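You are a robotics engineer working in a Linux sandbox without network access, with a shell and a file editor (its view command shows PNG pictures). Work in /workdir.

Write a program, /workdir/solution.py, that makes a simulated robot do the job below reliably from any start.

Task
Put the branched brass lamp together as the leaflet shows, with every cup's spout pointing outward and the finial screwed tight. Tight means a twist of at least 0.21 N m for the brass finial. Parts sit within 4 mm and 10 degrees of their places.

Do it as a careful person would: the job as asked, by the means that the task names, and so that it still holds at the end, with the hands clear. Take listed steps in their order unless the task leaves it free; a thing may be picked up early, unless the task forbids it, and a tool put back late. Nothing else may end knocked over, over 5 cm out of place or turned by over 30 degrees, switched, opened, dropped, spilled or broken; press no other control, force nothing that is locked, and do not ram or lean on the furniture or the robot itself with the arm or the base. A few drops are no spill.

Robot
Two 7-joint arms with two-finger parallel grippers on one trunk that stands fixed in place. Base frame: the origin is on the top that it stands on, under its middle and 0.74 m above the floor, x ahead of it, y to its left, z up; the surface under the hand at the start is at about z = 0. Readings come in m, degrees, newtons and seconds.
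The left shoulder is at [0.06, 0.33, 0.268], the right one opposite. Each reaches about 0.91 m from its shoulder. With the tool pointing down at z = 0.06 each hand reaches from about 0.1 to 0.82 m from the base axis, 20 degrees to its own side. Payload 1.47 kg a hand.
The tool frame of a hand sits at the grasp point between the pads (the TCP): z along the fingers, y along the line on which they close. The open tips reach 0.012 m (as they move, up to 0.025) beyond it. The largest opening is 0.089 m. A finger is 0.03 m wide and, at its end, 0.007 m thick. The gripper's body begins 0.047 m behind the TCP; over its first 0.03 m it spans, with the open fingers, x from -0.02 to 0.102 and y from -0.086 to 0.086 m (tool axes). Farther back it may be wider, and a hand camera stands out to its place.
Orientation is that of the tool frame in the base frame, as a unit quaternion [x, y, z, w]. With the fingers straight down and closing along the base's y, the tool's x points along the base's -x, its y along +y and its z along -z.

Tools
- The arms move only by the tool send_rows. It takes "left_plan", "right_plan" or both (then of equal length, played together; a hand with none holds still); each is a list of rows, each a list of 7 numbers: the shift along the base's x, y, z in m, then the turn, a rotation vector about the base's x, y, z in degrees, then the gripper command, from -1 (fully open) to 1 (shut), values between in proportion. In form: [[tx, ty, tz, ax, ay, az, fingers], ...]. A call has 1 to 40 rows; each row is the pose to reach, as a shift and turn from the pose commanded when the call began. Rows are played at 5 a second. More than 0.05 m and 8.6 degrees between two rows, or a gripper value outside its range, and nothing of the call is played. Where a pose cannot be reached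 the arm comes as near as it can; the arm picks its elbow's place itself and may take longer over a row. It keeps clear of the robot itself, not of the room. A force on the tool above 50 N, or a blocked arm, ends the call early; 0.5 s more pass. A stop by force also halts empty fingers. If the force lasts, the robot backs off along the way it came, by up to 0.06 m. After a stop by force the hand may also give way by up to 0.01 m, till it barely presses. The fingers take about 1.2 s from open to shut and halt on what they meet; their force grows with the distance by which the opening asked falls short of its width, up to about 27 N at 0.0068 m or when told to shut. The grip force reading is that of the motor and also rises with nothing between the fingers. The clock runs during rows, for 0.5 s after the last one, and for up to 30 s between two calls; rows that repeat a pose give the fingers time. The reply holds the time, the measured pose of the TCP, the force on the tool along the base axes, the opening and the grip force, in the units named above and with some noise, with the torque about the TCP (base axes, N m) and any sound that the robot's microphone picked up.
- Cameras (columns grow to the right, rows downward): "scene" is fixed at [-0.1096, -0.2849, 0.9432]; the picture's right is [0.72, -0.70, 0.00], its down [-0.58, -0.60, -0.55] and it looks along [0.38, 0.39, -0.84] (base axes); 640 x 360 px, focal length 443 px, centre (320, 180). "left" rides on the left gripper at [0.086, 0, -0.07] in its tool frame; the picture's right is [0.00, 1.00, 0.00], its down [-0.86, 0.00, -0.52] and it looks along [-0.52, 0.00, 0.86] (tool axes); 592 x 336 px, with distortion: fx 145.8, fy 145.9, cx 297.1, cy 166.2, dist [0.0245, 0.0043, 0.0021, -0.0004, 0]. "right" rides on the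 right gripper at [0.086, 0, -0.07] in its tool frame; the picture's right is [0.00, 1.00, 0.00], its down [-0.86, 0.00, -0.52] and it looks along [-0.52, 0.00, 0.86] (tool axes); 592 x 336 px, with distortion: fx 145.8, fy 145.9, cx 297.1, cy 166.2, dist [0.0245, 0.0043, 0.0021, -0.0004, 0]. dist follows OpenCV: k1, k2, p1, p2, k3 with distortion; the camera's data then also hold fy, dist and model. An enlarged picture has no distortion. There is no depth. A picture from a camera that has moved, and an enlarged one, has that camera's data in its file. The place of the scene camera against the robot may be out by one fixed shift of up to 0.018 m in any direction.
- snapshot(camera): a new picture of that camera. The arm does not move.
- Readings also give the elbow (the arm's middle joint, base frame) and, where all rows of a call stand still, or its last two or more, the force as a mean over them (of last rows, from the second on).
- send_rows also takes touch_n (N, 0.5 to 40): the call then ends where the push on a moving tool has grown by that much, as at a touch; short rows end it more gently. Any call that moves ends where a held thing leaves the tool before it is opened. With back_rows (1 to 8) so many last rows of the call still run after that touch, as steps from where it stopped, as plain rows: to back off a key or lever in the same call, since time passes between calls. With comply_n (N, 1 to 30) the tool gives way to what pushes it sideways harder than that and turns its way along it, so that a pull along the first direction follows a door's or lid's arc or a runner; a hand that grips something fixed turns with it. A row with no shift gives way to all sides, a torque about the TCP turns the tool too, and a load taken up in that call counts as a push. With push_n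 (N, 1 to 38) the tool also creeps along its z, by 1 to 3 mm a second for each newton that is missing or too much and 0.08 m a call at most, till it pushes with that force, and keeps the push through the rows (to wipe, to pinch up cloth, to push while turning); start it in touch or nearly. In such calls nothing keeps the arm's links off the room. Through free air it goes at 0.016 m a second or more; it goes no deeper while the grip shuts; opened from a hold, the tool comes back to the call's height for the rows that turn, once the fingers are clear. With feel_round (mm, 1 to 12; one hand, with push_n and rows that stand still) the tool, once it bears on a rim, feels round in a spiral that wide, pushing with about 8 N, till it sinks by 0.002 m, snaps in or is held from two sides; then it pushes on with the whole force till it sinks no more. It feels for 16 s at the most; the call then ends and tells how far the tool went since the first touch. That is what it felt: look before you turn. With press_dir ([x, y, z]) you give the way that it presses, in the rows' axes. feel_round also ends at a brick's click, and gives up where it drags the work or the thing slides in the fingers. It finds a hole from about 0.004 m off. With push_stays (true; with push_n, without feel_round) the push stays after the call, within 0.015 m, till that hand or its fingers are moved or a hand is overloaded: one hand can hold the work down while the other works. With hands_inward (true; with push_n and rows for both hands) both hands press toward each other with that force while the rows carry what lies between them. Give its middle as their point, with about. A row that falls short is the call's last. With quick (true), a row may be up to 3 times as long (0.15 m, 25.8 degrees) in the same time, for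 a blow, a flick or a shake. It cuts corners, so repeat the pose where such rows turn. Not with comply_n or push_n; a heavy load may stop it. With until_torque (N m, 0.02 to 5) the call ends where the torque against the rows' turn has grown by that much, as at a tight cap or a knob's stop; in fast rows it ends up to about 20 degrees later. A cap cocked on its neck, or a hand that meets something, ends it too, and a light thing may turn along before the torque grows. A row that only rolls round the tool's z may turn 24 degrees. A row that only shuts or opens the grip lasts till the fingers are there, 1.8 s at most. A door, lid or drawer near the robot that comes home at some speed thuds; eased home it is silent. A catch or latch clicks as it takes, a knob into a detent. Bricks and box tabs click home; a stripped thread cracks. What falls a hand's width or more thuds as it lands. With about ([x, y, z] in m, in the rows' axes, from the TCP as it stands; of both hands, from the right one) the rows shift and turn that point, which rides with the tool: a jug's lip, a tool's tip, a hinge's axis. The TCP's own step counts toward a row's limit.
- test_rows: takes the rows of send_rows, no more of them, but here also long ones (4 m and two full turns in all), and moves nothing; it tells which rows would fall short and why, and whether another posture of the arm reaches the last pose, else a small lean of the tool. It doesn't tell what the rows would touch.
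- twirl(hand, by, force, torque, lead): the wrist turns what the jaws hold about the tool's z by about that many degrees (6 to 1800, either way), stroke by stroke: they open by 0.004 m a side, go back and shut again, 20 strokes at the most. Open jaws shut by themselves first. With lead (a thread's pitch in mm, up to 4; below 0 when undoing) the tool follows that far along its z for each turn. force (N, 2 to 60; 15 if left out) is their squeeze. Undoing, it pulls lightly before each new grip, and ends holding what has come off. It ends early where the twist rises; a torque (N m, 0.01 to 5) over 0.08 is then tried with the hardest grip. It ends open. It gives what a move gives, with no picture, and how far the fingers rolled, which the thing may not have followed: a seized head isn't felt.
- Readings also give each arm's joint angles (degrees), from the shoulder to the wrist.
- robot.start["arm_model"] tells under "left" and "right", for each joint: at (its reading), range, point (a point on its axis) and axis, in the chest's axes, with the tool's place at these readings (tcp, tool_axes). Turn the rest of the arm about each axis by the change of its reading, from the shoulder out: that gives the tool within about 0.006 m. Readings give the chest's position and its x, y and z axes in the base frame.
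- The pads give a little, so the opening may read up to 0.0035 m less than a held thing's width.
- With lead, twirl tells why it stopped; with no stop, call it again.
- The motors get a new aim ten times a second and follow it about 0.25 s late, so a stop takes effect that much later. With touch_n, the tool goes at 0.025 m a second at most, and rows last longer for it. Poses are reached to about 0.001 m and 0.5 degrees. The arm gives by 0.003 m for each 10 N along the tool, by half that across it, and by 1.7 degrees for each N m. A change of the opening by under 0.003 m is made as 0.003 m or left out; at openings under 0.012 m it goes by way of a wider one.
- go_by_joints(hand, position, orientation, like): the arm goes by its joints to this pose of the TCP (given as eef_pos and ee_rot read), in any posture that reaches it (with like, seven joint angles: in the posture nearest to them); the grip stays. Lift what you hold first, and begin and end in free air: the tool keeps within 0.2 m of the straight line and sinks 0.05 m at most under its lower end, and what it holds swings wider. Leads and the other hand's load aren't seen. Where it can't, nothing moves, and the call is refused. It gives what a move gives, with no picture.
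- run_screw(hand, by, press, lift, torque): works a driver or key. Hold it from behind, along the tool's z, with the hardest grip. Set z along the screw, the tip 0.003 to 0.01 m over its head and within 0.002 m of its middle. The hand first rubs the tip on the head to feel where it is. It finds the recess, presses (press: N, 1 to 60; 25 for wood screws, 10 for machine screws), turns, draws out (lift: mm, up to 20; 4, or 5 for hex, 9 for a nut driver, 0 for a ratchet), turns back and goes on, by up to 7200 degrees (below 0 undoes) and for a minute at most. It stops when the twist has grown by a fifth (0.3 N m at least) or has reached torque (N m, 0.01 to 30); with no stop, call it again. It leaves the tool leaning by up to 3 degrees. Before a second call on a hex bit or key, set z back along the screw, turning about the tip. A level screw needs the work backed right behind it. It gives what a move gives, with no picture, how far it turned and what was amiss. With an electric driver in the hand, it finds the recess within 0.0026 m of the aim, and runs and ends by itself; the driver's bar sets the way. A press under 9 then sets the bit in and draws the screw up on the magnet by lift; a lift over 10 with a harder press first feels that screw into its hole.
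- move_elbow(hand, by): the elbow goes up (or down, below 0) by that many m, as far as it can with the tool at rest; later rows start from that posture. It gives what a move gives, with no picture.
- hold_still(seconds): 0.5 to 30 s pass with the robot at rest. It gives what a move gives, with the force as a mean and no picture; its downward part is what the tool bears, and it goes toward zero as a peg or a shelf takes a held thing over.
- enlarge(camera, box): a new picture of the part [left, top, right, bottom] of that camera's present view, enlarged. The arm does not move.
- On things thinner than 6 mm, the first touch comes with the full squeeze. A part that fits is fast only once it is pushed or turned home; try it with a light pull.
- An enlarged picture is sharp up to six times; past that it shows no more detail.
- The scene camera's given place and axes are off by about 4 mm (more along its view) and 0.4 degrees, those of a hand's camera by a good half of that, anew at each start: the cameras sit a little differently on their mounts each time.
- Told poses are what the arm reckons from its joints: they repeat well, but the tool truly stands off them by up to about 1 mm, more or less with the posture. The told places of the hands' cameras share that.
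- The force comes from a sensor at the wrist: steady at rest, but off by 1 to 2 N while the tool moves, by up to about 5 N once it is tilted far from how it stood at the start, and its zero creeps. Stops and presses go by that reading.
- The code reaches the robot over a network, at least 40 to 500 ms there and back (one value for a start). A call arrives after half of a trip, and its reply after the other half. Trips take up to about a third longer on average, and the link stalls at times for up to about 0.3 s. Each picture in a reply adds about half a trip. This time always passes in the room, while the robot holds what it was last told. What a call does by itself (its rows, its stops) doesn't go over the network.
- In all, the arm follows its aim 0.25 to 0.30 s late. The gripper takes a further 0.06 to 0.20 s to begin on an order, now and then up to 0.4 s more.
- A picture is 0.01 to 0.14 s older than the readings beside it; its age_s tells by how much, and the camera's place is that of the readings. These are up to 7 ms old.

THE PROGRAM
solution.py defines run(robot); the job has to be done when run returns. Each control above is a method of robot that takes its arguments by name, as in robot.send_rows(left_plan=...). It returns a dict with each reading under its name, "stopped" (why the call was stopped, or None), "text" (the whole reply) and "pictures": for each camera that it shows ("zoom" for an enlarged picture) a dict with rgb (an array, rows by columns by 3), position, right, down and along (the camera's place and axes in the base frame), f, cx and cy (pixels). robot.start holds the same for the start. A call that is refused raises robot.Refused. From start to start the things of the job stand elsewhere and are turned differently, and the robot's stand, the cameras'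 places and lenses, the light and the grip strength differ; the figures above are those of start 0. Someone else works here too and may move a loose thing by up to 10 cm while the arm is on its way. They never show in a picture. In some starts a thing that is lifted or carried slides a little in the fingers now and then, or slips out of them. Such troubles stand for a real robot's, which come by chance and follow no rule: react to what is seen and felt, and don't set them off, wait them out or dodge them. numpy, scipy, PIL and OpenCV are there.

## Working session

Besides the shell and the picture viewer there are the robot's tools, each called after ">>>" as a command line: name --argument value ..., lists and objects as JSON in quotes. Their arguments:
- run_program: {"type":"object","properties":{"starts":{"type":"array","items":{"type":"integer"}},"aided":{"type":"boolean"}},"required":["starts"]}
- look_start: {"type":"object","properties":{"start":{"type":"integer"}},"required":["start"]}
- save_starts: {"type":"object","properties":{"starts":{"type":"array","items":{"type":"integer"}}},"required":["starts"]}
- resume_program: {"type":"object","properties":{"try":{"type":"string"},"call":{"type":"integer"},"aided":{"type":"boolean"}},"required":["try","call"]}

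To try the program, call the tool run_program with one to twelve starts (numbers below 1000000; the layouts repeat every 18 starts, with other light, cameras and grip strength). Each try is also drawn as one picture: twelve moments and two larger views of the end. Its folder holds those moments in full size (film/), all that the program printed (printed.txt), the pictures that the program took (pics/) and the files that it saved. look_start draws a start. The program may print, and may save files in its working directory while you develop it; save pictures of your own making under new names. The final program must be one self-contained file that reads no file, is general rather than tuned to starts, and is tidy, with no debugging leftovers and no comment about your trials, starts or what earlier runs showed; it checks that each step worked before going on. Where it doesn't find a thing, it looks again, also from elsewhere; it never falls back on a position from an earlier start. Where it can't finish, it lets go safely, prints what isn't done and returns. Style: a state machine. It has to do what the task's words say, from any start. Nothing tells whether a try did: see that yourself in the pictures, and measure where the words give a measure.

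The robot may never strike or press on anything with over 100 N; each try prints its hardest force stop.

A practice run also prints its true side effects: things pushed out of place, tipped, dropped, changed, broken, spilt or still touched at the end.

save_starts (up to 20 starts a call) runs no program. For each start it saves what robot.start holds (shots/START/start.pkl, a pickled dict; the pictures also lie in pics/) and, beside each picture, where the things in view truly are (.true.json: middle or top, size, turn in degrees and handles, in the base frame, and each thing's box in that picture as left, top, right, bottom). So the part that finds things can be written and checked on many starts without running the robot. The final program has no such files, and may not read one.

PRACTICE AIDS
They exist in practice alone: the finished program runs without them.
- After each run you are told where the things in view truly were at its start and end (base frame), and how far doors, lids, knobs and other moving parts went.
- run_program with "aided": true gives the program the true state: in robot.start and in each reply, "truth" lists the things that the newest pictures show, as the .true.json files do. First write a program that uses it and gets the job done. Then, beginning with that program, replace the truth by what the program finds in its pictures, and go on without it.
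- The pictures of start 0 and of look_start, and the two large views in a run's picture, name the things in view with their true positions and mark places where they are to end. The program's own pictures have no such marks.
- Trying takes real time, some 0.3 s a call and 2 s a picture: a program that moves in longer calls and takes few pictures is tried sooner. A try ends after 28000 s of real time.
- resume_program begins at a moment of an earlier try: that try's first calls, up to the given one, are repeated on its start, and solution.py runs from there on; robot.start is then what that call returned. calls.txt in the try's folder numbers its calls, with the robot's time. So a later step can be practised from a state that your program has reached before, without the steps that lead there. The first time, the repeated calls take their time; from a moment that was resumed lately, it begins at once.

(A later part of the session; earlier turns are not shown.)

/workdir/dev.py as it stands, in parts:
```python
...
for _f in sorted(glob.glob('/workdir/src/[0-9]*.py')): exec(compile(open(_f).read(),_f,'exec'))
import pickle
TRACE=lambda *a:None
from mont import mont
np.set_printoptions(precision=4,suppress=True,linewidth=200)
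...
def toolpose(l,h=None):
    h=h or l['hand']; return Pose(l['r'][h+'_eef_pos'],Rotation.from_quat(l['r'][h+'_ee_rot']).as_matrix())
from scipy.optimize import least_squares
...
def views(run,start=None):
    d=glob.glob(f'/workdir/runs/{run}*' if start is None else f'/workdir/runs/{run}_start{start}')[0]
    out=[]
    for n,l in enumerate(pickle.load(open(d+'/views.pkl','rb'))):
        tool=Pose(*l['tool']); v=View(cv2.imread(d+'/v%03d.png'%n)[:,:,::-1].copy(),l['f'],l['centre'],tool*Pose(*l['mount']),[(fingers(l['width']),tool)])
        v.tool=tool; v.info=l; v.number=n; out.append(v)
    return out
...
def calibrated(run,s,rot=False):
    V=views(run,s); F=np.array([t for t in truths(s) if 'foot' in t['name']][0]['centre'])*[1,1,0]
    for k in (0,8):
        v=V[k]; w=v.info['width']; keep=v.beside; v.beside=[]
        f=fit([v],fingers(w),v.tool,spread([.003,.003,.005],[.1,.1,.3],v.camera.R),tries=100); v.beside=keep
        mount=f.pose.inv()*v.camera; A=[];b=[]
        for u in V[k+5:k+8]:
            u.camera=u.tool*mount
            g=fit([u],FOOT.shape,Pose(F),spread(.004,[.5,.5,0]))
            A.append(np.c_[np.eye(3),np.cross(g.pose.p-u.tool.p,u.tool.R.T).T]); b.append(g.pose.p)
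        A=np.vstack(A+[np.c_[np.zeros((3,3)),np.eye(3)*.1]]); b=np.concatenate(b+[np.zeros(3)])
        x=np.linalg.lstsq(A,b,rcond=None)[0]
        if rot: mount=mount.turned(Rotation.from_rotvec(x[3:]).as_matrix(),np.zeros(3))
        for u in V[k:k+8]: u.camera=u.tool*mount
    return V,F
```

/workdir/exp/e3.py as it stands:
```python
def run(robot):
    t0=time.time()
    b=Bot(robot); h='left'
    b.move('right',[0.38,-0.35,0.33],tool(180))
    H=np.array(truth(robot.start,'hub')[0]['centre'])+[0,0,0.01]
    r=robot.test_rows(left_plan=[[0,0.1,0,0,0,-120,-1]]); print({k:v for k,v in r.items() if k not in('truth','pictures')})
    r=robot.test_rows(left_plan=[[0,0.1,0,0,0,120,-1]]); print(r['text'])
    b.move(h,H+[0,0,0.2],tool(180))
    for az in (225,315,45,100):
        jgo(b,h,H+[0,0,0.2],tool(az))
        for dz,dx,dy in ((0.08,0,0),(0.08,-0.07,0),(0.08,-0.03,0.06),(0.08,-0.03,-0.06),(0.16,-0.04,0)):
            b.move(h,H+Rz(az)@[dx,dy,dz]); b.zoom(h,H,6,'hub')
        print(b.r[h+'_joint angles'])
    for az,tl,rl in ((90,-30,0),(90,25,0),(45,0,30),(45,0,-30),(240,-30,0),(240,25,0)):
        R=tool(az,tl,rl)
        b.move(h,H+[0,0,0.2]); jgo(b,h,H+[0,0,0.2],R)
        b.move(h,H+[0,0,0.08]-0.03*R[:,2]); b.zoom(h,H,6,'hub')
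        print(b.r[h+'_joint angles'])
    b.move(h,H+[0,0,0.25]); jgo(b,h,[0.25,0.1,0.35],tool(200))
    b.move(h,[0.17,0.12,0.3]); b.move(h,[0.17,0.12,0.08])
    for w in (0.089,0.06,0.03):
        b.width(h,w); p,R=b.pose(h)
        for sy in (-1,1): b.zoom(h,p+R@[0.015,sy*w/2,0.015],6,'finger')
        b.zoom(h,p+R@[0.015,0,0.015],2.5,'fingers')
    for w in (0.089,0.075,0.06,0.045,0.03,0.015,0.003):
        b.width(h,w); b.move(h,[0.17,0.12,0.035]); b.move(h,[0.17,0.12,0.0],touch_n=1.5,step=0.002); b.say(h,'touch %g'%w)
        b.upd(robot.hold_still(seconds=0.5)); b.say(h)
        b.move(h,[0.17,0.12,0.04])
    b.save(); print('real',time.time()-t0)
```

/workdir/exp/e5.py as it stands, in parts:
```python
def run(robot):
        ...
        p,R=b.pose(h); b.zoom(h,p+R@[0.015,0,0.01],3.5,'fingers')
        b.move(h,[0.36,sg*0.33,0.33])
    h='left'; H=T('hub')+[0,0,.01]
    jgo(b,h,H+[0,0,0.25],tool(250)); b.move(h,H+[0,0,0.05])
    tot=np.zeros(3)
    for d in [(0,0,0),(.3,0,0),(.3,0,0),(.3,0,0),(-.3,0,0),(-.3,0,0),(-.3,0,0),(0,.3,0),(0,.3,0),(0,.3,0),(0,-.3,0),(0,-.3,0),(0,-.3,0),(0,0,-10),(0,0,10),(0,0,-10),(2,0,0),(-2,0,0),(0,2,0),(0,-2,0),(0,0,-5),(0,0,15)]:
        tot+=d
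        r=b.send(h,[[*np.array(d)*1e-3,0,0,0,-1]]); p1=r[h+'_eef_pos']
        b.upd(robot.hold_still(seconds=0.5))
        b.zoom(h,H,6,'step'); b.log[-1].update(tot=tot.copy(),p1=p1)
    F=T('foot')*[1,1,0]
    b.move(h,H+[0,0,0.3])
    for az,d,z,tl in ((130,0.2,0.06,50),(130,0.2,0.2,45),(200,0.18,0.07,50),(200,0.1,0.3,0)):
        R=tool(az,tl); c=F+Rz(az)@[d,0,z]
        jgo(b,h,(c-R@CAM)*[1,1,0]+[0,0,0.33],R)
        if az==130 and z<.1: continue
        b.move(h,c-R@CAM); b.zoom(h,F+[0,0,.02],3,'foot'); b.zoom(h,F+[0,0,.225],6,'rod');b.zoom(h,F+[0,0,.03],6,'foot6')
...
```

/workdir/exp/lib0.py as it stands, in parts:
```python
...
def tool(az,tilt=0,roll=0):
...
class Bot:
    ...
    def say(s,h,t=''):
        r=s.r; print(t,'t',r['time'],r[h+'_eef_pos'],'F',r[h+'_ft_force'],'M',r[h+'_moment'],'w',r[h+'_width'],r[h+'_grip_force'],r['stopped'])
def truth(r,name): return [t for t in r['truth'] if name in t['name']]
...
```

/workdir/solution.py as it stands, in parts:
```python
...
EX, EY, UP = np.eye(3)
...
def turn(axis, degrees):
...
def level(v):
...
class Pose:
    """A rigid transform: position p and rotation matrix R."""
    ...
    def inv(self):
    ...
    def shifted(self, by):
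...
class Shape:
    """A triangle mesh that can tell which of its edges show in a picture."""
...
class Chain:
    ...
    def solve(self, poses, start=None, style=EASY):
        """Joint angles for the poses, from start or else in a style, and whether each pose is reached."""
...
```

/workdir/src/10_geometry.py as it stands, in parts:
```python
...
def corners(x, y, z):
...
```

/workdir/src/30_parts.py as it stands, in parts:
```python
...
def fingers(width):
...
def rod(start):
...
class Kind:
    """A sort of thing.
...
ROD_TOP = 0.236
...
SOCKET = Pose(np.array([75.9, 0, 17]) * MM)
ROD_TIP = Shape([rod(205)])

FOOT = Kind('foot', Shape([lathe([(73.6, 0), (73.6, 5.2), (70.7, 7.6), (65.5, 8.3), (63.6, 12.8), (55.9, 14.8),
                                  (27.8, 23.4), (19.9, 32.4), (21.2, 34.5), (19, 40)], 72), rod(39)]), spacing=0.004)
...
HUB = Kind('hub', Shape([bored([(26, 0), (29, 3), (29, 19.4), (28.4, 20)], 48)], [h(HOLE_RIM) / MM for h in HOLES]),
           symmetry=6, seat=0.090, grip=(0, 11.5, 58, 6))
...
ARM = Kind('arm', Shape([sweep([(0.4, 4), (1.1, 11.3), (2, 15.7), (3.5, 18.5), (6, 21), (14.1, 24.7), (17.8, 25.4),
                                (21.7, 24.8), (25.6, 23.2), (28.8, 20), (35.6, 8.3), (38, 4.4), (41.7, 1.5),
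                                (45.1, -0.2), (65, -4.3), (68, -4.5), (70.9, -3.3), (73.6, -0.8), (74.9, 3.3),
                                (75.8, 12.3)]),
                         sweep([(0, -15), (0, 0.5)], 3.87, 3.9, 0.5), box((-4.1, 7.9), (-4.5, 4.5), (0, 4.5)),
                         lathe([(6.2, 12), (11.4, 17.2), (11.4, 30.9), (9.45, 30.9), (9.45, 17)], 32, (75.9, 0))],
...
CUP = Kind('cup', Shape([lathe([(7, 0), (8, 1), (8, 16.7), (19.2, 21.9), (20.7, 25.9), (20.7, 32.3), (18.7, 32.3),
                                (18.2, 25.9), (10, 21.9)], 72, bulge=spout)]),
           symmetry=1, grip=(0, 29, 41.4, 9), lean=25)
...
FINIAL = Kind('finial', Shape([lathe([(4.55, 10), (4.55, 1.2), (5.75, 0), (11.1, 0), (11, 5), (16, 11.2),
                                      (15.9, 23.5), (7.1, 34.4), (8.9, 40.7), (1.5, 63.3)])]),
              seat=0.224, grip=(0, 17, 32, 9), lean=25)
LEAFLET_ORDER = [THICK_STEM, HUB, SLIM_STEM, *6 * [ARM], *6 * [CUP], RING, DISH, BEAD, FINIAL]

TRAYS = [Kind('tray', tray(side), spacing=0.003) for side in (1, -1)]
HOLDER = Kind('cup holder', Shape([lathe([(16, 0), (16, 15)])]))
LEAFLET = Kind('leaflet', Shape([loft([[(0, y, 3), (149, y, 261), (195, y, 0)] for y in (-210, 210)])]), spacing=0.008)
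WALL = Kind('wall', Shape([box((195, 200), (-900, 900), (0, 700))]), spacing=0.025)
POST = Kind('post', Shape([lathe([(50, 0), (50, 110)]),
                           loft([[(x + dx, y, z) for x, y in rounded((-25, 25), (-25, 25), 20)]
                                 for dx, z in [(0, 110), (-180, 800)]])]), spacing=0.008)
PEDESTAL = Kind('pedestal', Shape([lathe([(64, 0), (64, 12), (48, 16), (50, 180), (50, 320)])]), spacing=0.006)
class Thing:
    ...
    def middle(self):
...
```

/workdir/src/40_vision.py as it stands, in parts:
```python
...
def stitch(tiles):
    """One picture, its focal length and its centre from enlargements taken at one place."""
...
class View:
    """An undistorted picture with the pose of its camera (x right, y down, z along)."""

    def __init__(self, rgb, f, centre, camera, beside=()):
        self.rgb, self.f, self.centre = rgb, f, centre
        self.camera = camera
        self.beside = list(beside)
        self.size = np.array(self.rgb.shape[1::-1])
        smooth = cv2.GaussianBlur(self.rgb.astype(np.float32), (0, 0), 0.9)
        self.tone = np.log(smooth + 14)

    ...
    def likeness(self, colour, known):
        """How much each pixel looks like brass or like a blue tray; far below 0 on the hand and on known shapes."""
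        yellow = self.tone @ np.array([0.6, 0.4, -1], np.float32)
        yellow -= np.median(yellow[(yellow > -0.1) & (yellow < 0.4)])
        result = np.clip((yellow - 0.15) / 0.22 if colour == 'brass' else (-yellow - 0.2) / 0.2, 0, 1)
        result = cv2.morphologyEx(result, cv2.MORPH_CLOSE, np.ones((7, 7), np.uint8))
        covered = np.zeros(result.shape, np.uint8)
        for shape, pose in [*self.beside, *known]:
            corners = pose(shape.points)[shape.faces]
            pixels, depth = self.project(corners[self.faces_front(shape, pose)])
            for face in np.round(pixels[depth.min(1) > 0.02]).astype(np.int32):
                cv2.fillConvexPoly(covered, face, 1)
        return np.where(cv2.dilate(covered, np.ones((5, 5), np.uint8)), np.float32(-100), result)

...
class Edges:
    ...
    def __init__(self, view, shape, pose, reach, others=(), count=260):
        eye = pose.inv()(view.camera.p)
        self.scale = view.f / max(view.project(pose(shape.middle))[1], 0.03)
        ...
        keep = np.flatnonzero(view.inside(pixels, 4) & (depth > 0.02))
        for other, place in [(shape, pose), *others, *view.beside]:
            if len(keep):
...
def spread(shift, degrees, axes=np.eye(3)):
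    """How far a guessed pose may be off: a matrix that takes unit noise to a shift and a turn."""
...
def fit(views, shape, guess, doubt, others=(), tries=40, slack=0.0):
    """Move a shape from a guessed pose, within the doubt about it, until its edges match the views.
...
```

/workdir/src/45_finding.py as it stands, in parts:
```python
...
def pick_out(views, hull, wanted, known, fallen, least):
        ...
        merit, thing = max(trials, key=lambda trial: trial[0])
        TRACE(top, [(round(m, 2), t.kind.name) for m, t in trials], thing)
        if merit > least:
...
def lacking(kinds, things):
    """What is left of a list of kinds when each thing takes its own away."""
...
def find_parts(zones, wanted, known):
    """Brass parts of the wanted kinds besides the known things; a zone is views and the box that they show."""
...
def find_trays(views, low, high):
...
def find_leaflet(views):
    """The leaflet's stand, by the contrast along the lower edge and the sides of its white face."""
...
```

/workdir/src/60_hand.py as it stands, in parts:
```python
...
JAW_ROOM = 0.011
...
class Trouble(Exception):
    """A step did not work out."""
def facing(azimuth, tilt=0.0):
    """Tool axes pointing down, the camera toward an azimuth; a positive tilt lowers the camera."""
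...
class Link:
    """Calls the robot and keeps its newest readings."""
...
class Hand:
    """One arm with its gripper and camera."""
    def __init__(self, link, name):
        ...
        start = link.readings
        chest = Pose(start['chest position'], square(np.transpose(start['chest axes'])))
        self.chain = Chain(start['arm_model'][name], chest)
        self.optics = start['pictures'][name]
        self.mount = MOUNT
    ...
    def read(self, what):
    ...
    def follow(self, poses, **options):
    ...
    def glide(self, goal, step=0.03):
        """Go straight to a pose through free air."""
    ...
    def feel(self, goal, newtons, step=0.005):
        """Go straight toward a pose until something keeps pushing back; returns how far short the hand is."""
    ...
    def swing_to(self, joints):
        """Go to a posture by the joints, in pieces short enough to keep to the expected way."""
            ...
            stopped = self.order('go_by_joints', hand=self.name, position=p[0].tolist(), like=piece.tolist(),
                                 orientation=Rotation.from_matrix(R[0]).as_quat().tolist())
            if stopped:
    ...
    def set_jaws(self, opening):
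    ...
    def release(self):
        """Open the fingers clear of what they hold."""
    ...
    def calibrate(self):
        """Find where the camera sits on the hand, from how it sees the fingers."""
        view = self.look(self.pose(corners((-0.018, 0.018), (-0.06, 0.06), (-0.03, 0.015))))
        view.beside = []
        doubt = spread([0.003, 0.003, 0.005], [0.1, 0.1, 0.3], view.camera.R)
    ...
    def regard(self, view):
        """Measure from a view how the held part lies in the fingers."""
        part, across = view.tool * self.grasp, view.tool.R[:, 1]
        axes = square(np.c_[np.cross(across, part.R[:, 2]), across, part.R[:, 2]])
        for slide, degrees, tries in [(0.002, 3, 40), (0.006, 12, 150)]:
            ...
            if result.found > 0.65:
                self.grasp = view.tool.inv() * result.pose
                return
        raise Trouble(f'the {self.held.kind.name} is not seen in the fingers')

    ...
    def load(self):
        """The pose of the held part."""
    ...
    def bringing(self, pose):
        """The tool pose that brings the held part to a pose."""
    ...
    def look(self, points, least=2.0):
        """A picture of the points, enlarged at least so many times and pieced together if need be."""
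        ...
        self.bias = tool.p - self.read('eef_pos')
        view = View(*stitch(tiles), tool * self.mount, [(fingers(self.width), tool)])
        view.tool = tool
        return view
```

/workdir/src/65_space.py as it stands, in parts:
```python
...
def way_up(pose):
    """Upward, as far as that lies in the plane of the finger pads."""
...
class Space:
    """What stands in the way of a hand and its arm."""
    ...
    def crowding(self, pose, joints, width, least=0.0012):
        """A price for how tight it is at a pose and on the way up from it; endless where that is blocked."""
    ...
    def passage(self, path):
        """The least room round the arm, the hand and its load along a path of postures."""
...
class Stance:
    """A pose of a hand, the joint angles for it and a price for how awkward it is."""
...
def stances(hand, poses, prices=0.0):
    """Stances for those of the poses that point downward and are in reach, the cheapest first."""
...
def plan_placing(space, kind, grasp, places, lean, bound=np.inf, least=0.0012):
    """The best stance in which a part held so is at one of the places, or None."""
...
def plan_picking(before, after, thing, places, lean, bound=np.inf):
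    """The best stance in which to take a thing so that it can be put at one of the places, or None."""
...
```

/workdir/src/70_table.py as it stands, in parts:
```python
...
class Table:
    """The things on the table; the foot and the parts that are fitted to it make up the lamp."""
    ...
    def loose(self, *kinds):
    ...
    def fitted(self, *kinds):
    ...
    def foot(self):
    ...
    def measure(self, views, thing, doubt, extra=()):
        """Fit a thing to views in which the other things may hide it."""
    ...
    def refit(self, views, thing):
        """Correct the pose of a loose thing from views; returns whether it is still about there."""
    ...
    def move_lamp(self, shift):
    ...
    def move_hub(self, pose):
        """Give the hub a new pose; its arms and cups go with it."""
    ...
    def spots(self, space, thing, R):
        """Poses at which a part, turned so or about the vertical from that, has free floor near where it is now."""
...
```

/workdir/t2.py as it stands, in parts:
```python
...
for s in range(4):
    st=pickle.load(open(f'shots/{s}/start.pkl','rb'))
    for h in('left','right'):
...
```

```bash
cd /workdir; cat > src/75_arms.py <<'E'
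class Arms:
    """Both hands. One works at a time, while the other waits at its side."""

    def __init__(self, link):
        self.hands = [Hand(link, name) for name in ('left', 'right')]
        self.table = Table([hand.chain.point[0] for hand in self.hands])
        self.rest = {hand: stances(hand, [Pose([0.36, 0.6 * hand.side, 0.4], facing(40 * hand.side))])[0]
                     for hand in self.hands}

    def other(self, hand):
        return self.hands[hand is self.hands[0]]

    def space(self, hand, without=None):
        other = self.other(hand)
        balls = other.balls(self.rest[other].joints)[0]
        upper_arm = np.linspace(other.chain.point[0], balls[0], 5)
        return Space(hand, [thing for thing in self.table.things if thing is not without],
                     np.vstack([upper_arm, balls, self.rest[other].pose.p]))

    def travel(self, hand, goal, like=None):
        """Up, across by the joints and down to a pose, no higher than is needed for plenty of room."""
        start, space = hand.pose, self.space(hand)
        joints, reached = hand.chain.solve([goal], None if like is None else [like])
        routes = []
        for z in np.arange(max(start.p[2], goal.p[2]), 0.5, 0.03):
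            ends = [Pose([*pose.p[:2], z], pose.R) for pose in (start, goal)]
            (first, last), both = hand.chain.solve(ends, [hand.joints, joints[0]])
            if both.all() and reached[0]:
                path = np.linspace(first, last, int(np.abs(last - first).max() / 3) + 2)
                routes.append((space.passage(path) - 0.02 * z, z, ends[0], last))
                if routes[-1][0] + 0.02 * z > 0.025:
                    break
        if not routes or max(routes)[0] < 0:
            raise Trouble(f'there is no free way for the {hand.name} hand')
        _, z, top, last = max(routes)
        if z > start.p[2] + 0.005:
            hand.glide(top)
        hand.swing_to(last)
        if z > goal.p[2] + 0.005:
            hand.glide(goal)

    def park(self, hand):
        if np.abs(hand.joints - self.rest[hand].joints).max() > 10:
            self.travel(hand, self.rest[hand].pose)

    def send(self, hand, goal, like=None):
        self.park(self.other(hand))
        self.travel(hand, goal, like)

    def photograph(self, hand, round_number):
        """Views of a hand's half of the table, from other places in each round, and the box that they show."""
        dx, dy, z, wide = [(0, 0, 0.38, 0.72), (0.06, -0.15, 0.38, 0.8), (0.03, 0.1, 0.42, 0.85)][round_number % 3]
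        box = np.array([(0.02, 0.68), sorted((-0.12 * hand.side, wide * hand.side)), (0, 0.07)])
        views = []
        for x, y in [(0.414, 0.5), (0.214, 0.5), (0.214, 0.14), (0.414, 0.14)]:
            self.send(hand, Pose([x + dx, (y + dy) * hand.side, z], facing(0)))
            views.append(hand.look(corners(*box), 3.3))
        return views, box[:, 0], box[:, 1]


E
cat > src/80_job.py <<'E'
# ---------------------------------------------------------------- the job

HOVER = 0.06
ARM_STANDING = turn(EY, 6.5)


def around(thing, margin=0.01):
    """The corners of a box round a thing."""
    points = thing.kind.shape.points
    return thing.pose(corners(*np.c_[points.min(0) - margin, points.max(0) + margin]))


class Job:
    """The state machine: each state is a method that returns the next state."""

    def __init__(self, robot):
        self.arms = Arms(Link(robot))
        self.table = self.arms.table
        self.hand = self.arms.hands[0]
        self.thing = None
        self.stance = None
        self.surveys = 0
        self.troubles = 0

    @property
    def to_do(self):
        return lacking(LEAFLET_ORDER, self.table.lamp)

    def run(self, state):
        while state:
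            TRACE('state', self, state)
            try:
                state = state()
            except Trouble as trouble:
                print(f'{state.__name__}: {trouble}')
                state = None

    def prepare(self):
        """Lift both hands clear, take them to their sides and calibrate their cameras."""
        for hand in self.arms.hands:
            hand.glide(hand.pose.shifted(0.06 * UP))
            hand.glide(Pose([min(hand.pose.p[0], 0.5), hand.pose.p[1], 0.39], hand.pose.R))
        for hand in sorted(self.arms.hands, key=lambda hand: -hand.side * hand.pose.p[1]):
            for y, azimuth in [(0.55, 165), (0.45, 120), (0.5, 0)]:
                self.arms.travel(hand, Pose([0.36, y * hand.side, 0.4], facing(azimuth * hand.side)))
                if hand.calibrate():
                    break
        return self.survey

    def survey(self):
        """Look over the table and find whatever is missing."""
        table = self.table
        zones = [self.arms.photograph(hand, self.surveys) for hand in (self.hand, self.arms.other(self.hand))]
        self.surveys += 1
        if not table.of(LEAFLET):
            leaflet = find_leaflet([views[-1] for views, _, _ in zones])
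            table.things += [leaflet, Thing(WALL, leaflet.pose)]
            table.things += [tray for zone in zones for tray in find_trays(*zone)]
        known = table.of(LEAFLET, FOOT, *LEAFLET_ORDER)
        found = find_parts(zones, lacking([FOOT, *LEAFLET_ORDER], known), known)
        table.things += found
        if self.surveys == 1:
            table.things += [Thing(HOLDER, cup.pose) for cup in table.of(CUP)]
        table.lamp = table.lamp or table.of(FOOT)
        return self.choose

    def aims(self, thing):
        """Where a part may be put, best first: in the lamp, else upright on the table, else at least in the open."""
        yield self.table.places(thing.kind), thing.kind.lean
        space = self.arms.space(self.hand, thing)
        yield self.table.spots(space, thing, ARM_STANDING if thing.kind is ARM else np.eye(3)), 60
        yield [pose for roll in (-90, 90) for pose in self.table.spots(space, thing, turn(EX, roll))], 180

    def choose(self):
        """Decide which part comes next, which hand takes it and how."""
        if not self.to_do:
            return None
        things = self.table.loose(self.to_do[0])
        if not things:
            raise Trouble(f'no {self.to_do[0].name} is in sight')
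        for thing in sorted(things, key=lambda t: (t is not self.thing) * np.linalg.norm(t.middle - self.table.foot.pose.p)):
            for places, lean in self.aims(thing):
                bound, choice = np.inf, None
                for hand in sorted(self.arms.hands, key=lambda hand: -hand.side * thing.middle[1]):
                    stance = plan_picking(self.arms.space(hand), self.arms.space(hand, thing), thing, places, lean, bound)
                    if stance:
                        bound, choice = stance.price, (hand, thing, stance)
                if choice:
                    self.hand, self.thing, self.stance = choice
                    return self.pick
        raise Trouble(f'no way was found to take the {self.to_do[0].name}')

    def pick(self):
        """Make sure of the part from close by, grip it and lift it."""
        hand, thing, table = self.hand, self.thing, self.table
        kind, grip, lift = thing.kind, thing.pose.inv() * self.stance.pose, HOVER * way_up(self.stance.pose)
        hand.set_jaws(kind.width + JAW_ROOM)
        self.arms.send(hand, self.stance.pose.shifted(lift), self.stance.joints)
        view = hand.look(around(thing, 0.03))
        if not table.refit([view], thing):
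            table.things.remove(thing)
            return self.survey
        for other in table.loose(*TRAYS, *LEAFLET_ORDER):
            if other is not thing and np.linalg.norm(other.middle - thing.middle) < other.kind.shape.radius + 0.07:
                table.refit([view], other)
        pose = thing.pose * grip
        if self.arms.space(hand).crowding(pose, self.stance.joints, kind.width + JAW_ROOM, 0.0002) == np.inf:
            return self.choose
        hand.glide(pose.shifted(0.75 * lift))
        if hand.feel(pose, 4) > 0.002:
            raise Trouble(f'the hand met something on its way to the {kind.name}')
        hand.set_jaws(0)
        if abs(hand.width - kind.width) > 0.003:
            raise Trouble(f'the fingers missed the {kind.name}')
        grasp = hand.pose.inv() * thing.pose
        hand.held, hand.grasp = thing, grasp.shifted(-grasp(kind.grip)[1] * EY)
        table.things.remove(thing)
        hand.glide(hand.pose.shifted(lift), 0.012)
        hand.regard(hand.look(around(Thing(kind, hand.load))))
        return self.carry

    def carry(self):
        """Take the held part over the lamp, if it can be fitted as it is held."""
        hand, kind = self.hand, self.hand.held.kind
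        self.stance = plan_placing(self.arms.space(hand), kind, hand.grasp, self.table.places(kind), kind.lean + 6,
                                   least=0.0004)
        if not self.stance:
            return self.set_down
        lowest = (self.stance.pose * hand.grasp)(kind.shape.points)[:, 2].min()
        self.arms.send(hand, self.stance.pose.shifted((ROD_TOP + 0.025 - lowest) * UP), self.stance.joints)
        return self.thread if kind.seat else self.plug

    def thread(self):
        """Find the tip of the rod from two sides and lower the held part over it."""
        hand, kind, over = self.hand, self.hand.held.kind, self.hand.pose
        tip = Thing(ROD_TIP, Pose(self.table.foot.pose.p))
        views = []
        for side in (-1, 1):
            hand.glide(over.shifted(level(over.R @ [-0.03, 0.045 * side, 0])))
            views.append(hand.look(np.vstack([around(tip), around(Thing(kind, hand.load))]), 3))
            hand.regard(views[-1])
        result = fit(views, ROD_TIP.shape, tip.pose, spread([0.004, 0.004, 0.0015], [0.1, 0.1, 0]), tries=100)
        TRACE('measure', tip, views, result)
        if result.found < 0.65:
            raise Trouble('the rod is not where it was')
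        top = result.pose(ROD_TOP * UP)
        self.table.move_lamp(top - self.table.foot.pose.p)
        place = Pose(top + (kind.seat - ROD_TOP) * UP, turn(UP, hand.load.yaw))
        self.insert(place, ROD_TOP - kind.seat)
        return self.screw if kind is FINIAL else self.let_go

    def plug(self):
        """Find the hole in the hub or the socket of the arm, and lower the held part into it."""
        hand, kind, table = self.hand, self.hand.held.kind, self.table
        place, hub = self.stance.pose * hand.grasp, table.fitted(HUB)[0]
        view = hand.look(around(table.foot, 0.03))
        result = table.measure([view], table.foot, spread([0.003, 0.003, 0.0005], [0.1, 0.1, 0]))
        if result.found < 0.55:
            raise Trouble('the lamp is not where it was')
        support = hub if kind is ARM else min(table.fitted(ARM), key=lambda arm: np.linalg.norm(arm.middle - place.p))
        seat = support.pose.inv() * place
        table.move_lamp(result.pose.p - table.foot.pose.p)
        views = []
        for height in (0.06, 0.028 if kind is ARM else 0.04):
            hand.glide(hand.bringing((support.pose * seat).shifted(height * UP)))
            views.append(hand.look(np.vstack([around(support), around(Thing(kind, hand.load))]), 3))
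            hand.regard(views[-1])
            doubt = spread([0.0015, 0.0015, 0.001], [0.2, 0.2, 4] if kind is ARM else [2, 2, 3])
            result = table.measure(views, support, doubt)
            if result.found < 0.55:
                raise Trouble(f'the {support.kind.name} is not where it was')
            if kind is ARM:
                table.move_hub(result.pose)
            support.pose = result.pose
        place = support.pose * seat
        self.insert(Pose(place.p, turn(UP, place.yaw)), 0.015 if kind is ARM else 0.014)
        return self.let_go

    def insert(self, place, depth):
        """Lower the held part to its place, over or into something that begins so far above that."""
        hand, kind = self.hand, self.hand.held.kind
        hand.glide(hand.bringing(place.shifted((depth + 0.012) * UP)))
        hand.glide(hand.bringing(place.shifted((depth + 0.004) * UP)))
        short = hand.feel(hand.bringing(place.shifted((depth - 0.006) * UP)), 2.5, 0.002)
        TRACE('entry', self, place, short)
        if kind is FINIAL:
            return
        if short > 0.003:
            hand.follow([hand.pose] * 2, push_n=8, feel_round=3, press_dir=[0, 0, -1])
            TRACE('round', self, place, short)
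        for height, newtons, step in [(0.006, 8, 0.005), (-0.003, 3, 0.002)]:
            goal = hand.pose.shifted((place.p[2] + height - hand.load.p[2]) * UP)
            if goal.p[2] < hand.pose.p[2] - 0.001 and hand.feel(goal, newtons, step) > 0.002:
                break
        TRACE('seated', self, place, short)
        if hand.load.p[2] > place.p[2] + 0.003:
            raise Trouble(f'the {kind.name} does not go home')

    def let_go(self):
        """Release the fitted part and see that it sits right."""
        hand, thing = self.hand, self.hand.held
        thing.pose = hand.load
        hand.release()
        self.table.things.append(thing)
        hand.glide(hand.pose.shifted(HOVER * way_up(hand.pose)), 0.012)
        if not self.table.refit([hand.look(around(thing), 3)], thing):
            raise Trouble(f'the {thing.kind.name} is not where it was put')
        self.table.lamp.append(thing)
        return self.choose

    def set_down(self):
        """Put the held part on a free spot, from where it can be gripped anew."""
        hand, thing = self.hand, self.hand.held
        thing.pose = hand.load
        for places, lean in list(self.aims(thing))[1:]:
            stance = plan_placing(self.arms.space(hand), thing.kind, hand.grasp, places, 180, least=0.0004)
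            if stance:
                break
        else:
            raise Trouble(f'there is no free spot for the {thing.kind.name}')
        self.arms.send(hand, stance.pose.shifted(0.04 * UP), stance.joints)
        place = stance.pose * hand.grasp
        hand.regard(hand.look(around(Thing(thing.kind, hand.load))))
        hand.glide(hand.bringing(place.shifted(0.008 * UP)))
        hand.feel(hand.bringing(place.shifted(-0.004 * UP)), 1.5, 0.002)
        thing.pose = hand.load
        hand.release()
        self.table.things.append(thing)
        hand.glide(hand.pose.shifted(HOVER * way_up(hand.pose)), 0.012)
        if not self.table.refit([hand.look(around(thing))], thing):
            self.table.things.remove(thing)
            return self.survey
        return self.choose

    def screw(self):
        return None


def run(robot):
    job = Job(robot)
    job.run(job.prepare)
E
python3 - <<'E'
p='/workdir/src/30_parts.py'; s=open(p).read()
s=s.replace("ROD_TIP = Shape([rod(205)])\n","").replace("TRAYS = [","ROD_TIP = Kind('tip of the rod', Shape([rod(205)]))\nTRAYS = [")
open(p,'w').write(s)
p='/workdir/src/60_hand.py'; s=open(p).read()
s=s.replace('''        view.tool = tool
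        return view
''','''        view.tool = tool
        if self.held:
            view.load = [(self.held.kind.shape, tool * self.grasp)]
        return view


''')
s=s.replace('''        part, across = view.tool * self.grasp, view.tool.R[:, 1]
''','''        part, across, view.load = view.tool * self.grasp, view.tool.R[:, 1], []
''').replace('''                self.grasp = view.tool.inv() * result.pose
''','''                self.grasp = view.tool.inv() * result.pose
                view.load = [(self.held.kind.shape, result.pose)]
''').replace("view.beside = []","view.fingers = []")
s=s.replace("view = View(*stitch(tiles), tool * self.mount, [(fingers(self.width), tool)])\n        view.tool = tool\n","view = View(*stitch(tiles), tool, self.mount, self.width)\n")
open(p,'w').write(s)
p='/workdir/src/40_vision.py'; s=open(p).read()
s=s.replace('''    def __init__(self, rgb, f, centre, camera, beside=()):
        self.rgb, self.f, self.centre = rgb, f, centre
        self.camera = camera
        self.beside = list(beside)
''','''    def __init__(self, rgb, f, centre, tool, mount, opening):
        self.rgb, self.f, self.centre = rgb, f, centre
        self.tool, self.camera = tool, tool * mount
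        self.fingers = [(fingers(opening), tool)]
        self.load = []
''').replace("[*self.beside, *known]","[*self.fingers, *self.load, *known]").replace("*view.beside]","*view.fingers, *view.load]")
open(p,'w').write(s)
p='/workdir/src/45_finding.py'; s=open(p).read()
s=s.replace("TRACE(top,","TRACE('find', top,")
open(p,'w').write(s)
p='/workdir/dev.py'; s=open(p).read()
s=s.replace("l['centre'],tool*Pose(*l['mount']),[(fingers(l['width']),tool)])","l['centre'],tool,Pose(*l['mount']),l['width'])").replace("v.beside","v.fingers")
s=s.replace("v.tool=tool; v.info=l;","v.load=[(KINDS[l['held'][0]].shape,tool*Pose(*l['held'][1]))] if l.get('held') else []; v.info=l;")
s=s.replace("import pickle\n","import pickle\nexec(open('/workdir/exp/state.py').read())\n",1)
open(p,'w').write(s)
E
cat > exp/state.py <<'E'


KINDS = {k.name: k for k in [FOOT, *LEAFLET_ORDER, HOLDER, LEAFLET, WALL, POST, PEDESTAL, ROD_TIP]}
KINDS.update({'tray0': TRAYS[0], 'tray1': TRAYS[1]})
_NAMES = {v: k for k, v in KINDS.items()}
def _P(p): return None if p is None else (p.p.tolist(), p.R.tolist())
def dump_state(job, state):
    T = job.table
    every = list(dict.fromkeys(T.things + [t for t in [job.thing] + [h.held for h in job.arms.hands] if t]))
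    ix = lambda t: None if t is None else every.index(t)
    plain = lambda o: {k: v for k, v in vars(o).items() if isinstance(v, (int, float, bool, str))}
    return dict(state=state, every=[(_NAMES[t.kind], _P(t.pose)) for t in every], things=[ix(t) for t in T.things], lamp=[ix(t) for t in T.lamp],
                thing=ix(job.thing), hand=job.arms.hands.index(job.hand), job=plain(job),
                stance=job.stance and (_P(job.stance.pose), job.stance.joints.tolist(), float(job.stance.price)),
                hands=[dict(mount=_P(h.mount), bias=h.bias.tolist(), opening=h.opening, held=ix(h.held), grasp=_P(h.grasp), joints=h.joints.tolist()) for h in job.arms.hands])
def load_state(job, d):
    every = [Thing(KINDS[k], Pose(*p)) for k, p in d['every']]
    at = lambda i: None if i is None else every[i]
    job.table.things = [every[i] for i in d['things']]; job.table.lamp = [every[i] for i in d['lamp']]
    job.thing = at(d['thing']); job.hand = job.arms.hands[d['hand']]; vars(job).update(d['job'])
    job.stance = d['stance'] and Stance(Pose(*d['stance'][0]), np.array(d['stance'][1]), d['stance'][2], 0)
    for h, e in zip(job.arms.hands, d['hands']):
        h.mount = Pose(*e['mount']); h.bias = np.array(e['bias']); h.opening = e['opening']; h.held = at(e['held']); h.grasp = e['grasp'] and Pose(*e['grasp'])
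    return getattr(job, d['state'])
E
cat > exp/log.py <<'E'


import builtins, pickle, time
np.set_printoptions(precision=4, suppress=True, linewidth=200)
_LOG = open('log.txt', 'w')
_VIEWS, _LINK, _STATES, _CALLS = [], [], [], [0]
STOP = lambda job, state: False
def log(*a): builtins.print(('%6.1f #%d' % (_LINK[0].readings['time'], _CALLS[0])) if _LINK else '', *a, file=_LOG, flush=True)
def print(*a): log('PRINT', *a); builtins.print(*a)
def mm(v): return np.round(np.asarray(v) * 1e3, 1)
def rv(R): return np.round(Rotation.from_matrix(R).as_rotvec(degrees=True), 1)
_call = Link.__call__
def _logged_call(self, control, **k):
    if not _LINK: _LINK.append(self)
    _CALLS[0] += 1
    r = _call(self, control, **k)
    h = k.get('hand') or ('left' if 'left_plan' in k else 'right')
    if r.get('stopped') or 'push_n' in k or control in ('twirl', 'hold_still') or 'sound' in r:
        log('   call', control, {a: b for a, b in k.items() if 'plan' not in a and a not in ('like', 'position', 'orientation')}, mm(r[h + '_eef_pos']), 'F', r[h + '_ft_force'], 'M', r[h + '_moment'], 'w', r[h + '_width'],
            '|', (r.get('stopped') or '').replace('the force on the tool changed by as much as was asked', 'TOUCH').split('; the commanded')[0],
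            {a: b for a, b in r.items() if not a.startswith(('left_', 'right_', 'chest')) and a not in ('text', 'stopped', 'time', 'pictures', 'truth')} or '')
    return r
Link.__call__ = _logged_call
_look = Hand.look
def _logged_look(self, points, *a, **k):
    v = _look(self, points, *a, **k)
    n = len(_VIEWS); v.number = n
    cv2.imwrite('v%03d.png' % n, v.rgb[:, :, ::-1])
    _VIEWS.append(dict(f=v.f, centre=v.centre, tool=(v.tool.p, v.tool.R), mount=(self.mount.p, self.mount.R), hand=self.name, width=self.width,
                       held=self.held and (self.held.kind.name, _P(self.grasp)), fits=[],
                       time=self.link.readings['time'], truth=self.link.readings.get('truth'), joints=self.joints))
    return v
Hand.look = _logged_look
class _Stop(Exception): pass
_CPU = [time.process_time()]
def TRACE(what, *a):
    if what == 'state':
        job, state = a
        if not _STATES: pickle.dump({k: v for k, v in job.hand.link.readings.items()}, open('start.pkl', 'wb'))
        _STATES.append((_CALLS[0], dump_state(job, state.__name__)))
        pickle.dump(_STATES, open('states.pkl', 'wb')); pickle.dump(_VIEWS, open('views.pkl', 'wb'))
        extra = ''
        if state.__name__ in ('pick', 'thread', 'plug'):
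            s = job.stance; extra = 'price %.1f lean %.0f az %.0f q %s' % (s.price, np.degrees(np.arcsin(-s.pose.R[2, 0])), s.pose.yaw, np.round(s.joints))
        if state.__name__ == 'pick': extra += ' at %s tilt %.0f' % (mm(job.thing.middle), job.thing.pose.tilt)
        log('STATE', state.__name__, job.hand.name, job.thing and job.thing.kind.name, len(job.table.lamp), 'cpu %.1f' % (time.process_time() - _CPU[0]), extra); _CPU[0] = time.process_time()
        if STOP(job, state.__name__): raise _Stop
    elif what == 'measure':
        thing, views, r = a
        for v in views: _VIEWS[v.number]['fits'].append((_NAMES[thing.kind], _P(r.pose)))
        m = thing.kind.shape.middle
        log('   fit', thing.kind.name, [v.number for v in views], 'found %.2f n %d' % (r.found, r.count), mm(r.pose(m)), 'moved', mm(r.pose(m) - thing.pose(m)), rv(r.pose.R @ thing.pose.R.T))
    elif what == 'regard':
        h, v, r = a
        _VIEWS[v.number]['fits'].append((h.held.kind.name, _P(r.pose)))
        g = v.tool.inv() * r.pose; k = h.held.kind
        log('   regard', k.name, v.number, 'found %.2f n %d' % (r.found, r.count), 'grip', mm(g(k.grip)), 'moved', mm(g(k.grip) - h.grasp(k.grip)), rv(g.R @ h.grasp.R.T), 'w', mm(h.width))
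    elif what == 'find':
        best = max(a[1], default=(0, ''))
        if best[0] > 0.6: log('   find %.2f' % a[0], best, mm(a[2].middle), 'tilt %.0f yaw %.0f' % (a[2].pose.tilt, a[2].pose.yaw))
    elif what in ('entry', 'round', 'seated'):
        job, place, short = a; h = job.hand
        log('  ', what, 'off', mm(h.load.p - place.p), rv(h.load.R @ place.R.T), 'short', mm(short), 'F', h.read('ft_force'), 'M', h.read('moment'))
    else: log('  ', what, *a)
_run = run
RESUME = None
def run(robot):
    try:
        if RESUME:
            import base64
            calls, start, state = pickle.loads(base64.b64decode(RESUME))
            class R:
                def __getattr__(self, k): return getattr(robot, k)
            r = R(); r.start = {**start, **{k: v for k, v in robot.start.items() if k != 'pictures'}}
            _CALLS[0] = calls
            job = Job(r); job.run(load_state(job, state))
        else: _run(robot)
    except _Stop: pass
    finally: pickle.dump(_VIEWS, open('views.pkl', 'wb'))
E
cat > build.sh <<'E'
#!/bin/bash
cd /workdir
if [ $# -eq 0 ]; then cat src/[0-9]*.py | grep -v 'TRACE(' > solution.py; else cat src/[0-9]*.py exp/state.py exp/log.py "$@" > solution.py; fi
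python3 -c "import ast;ast.parse(open('solution.py').read())"
E
echo "STOP = lambda job, state: state == 'choose'" > exp/e7.py; ./build.sh exp/e7.py; python3 -c "import solution"; python3 -m pyflakes solution.py 2>&1 | head
```

```text
python3.13: No module named pyflakes
```

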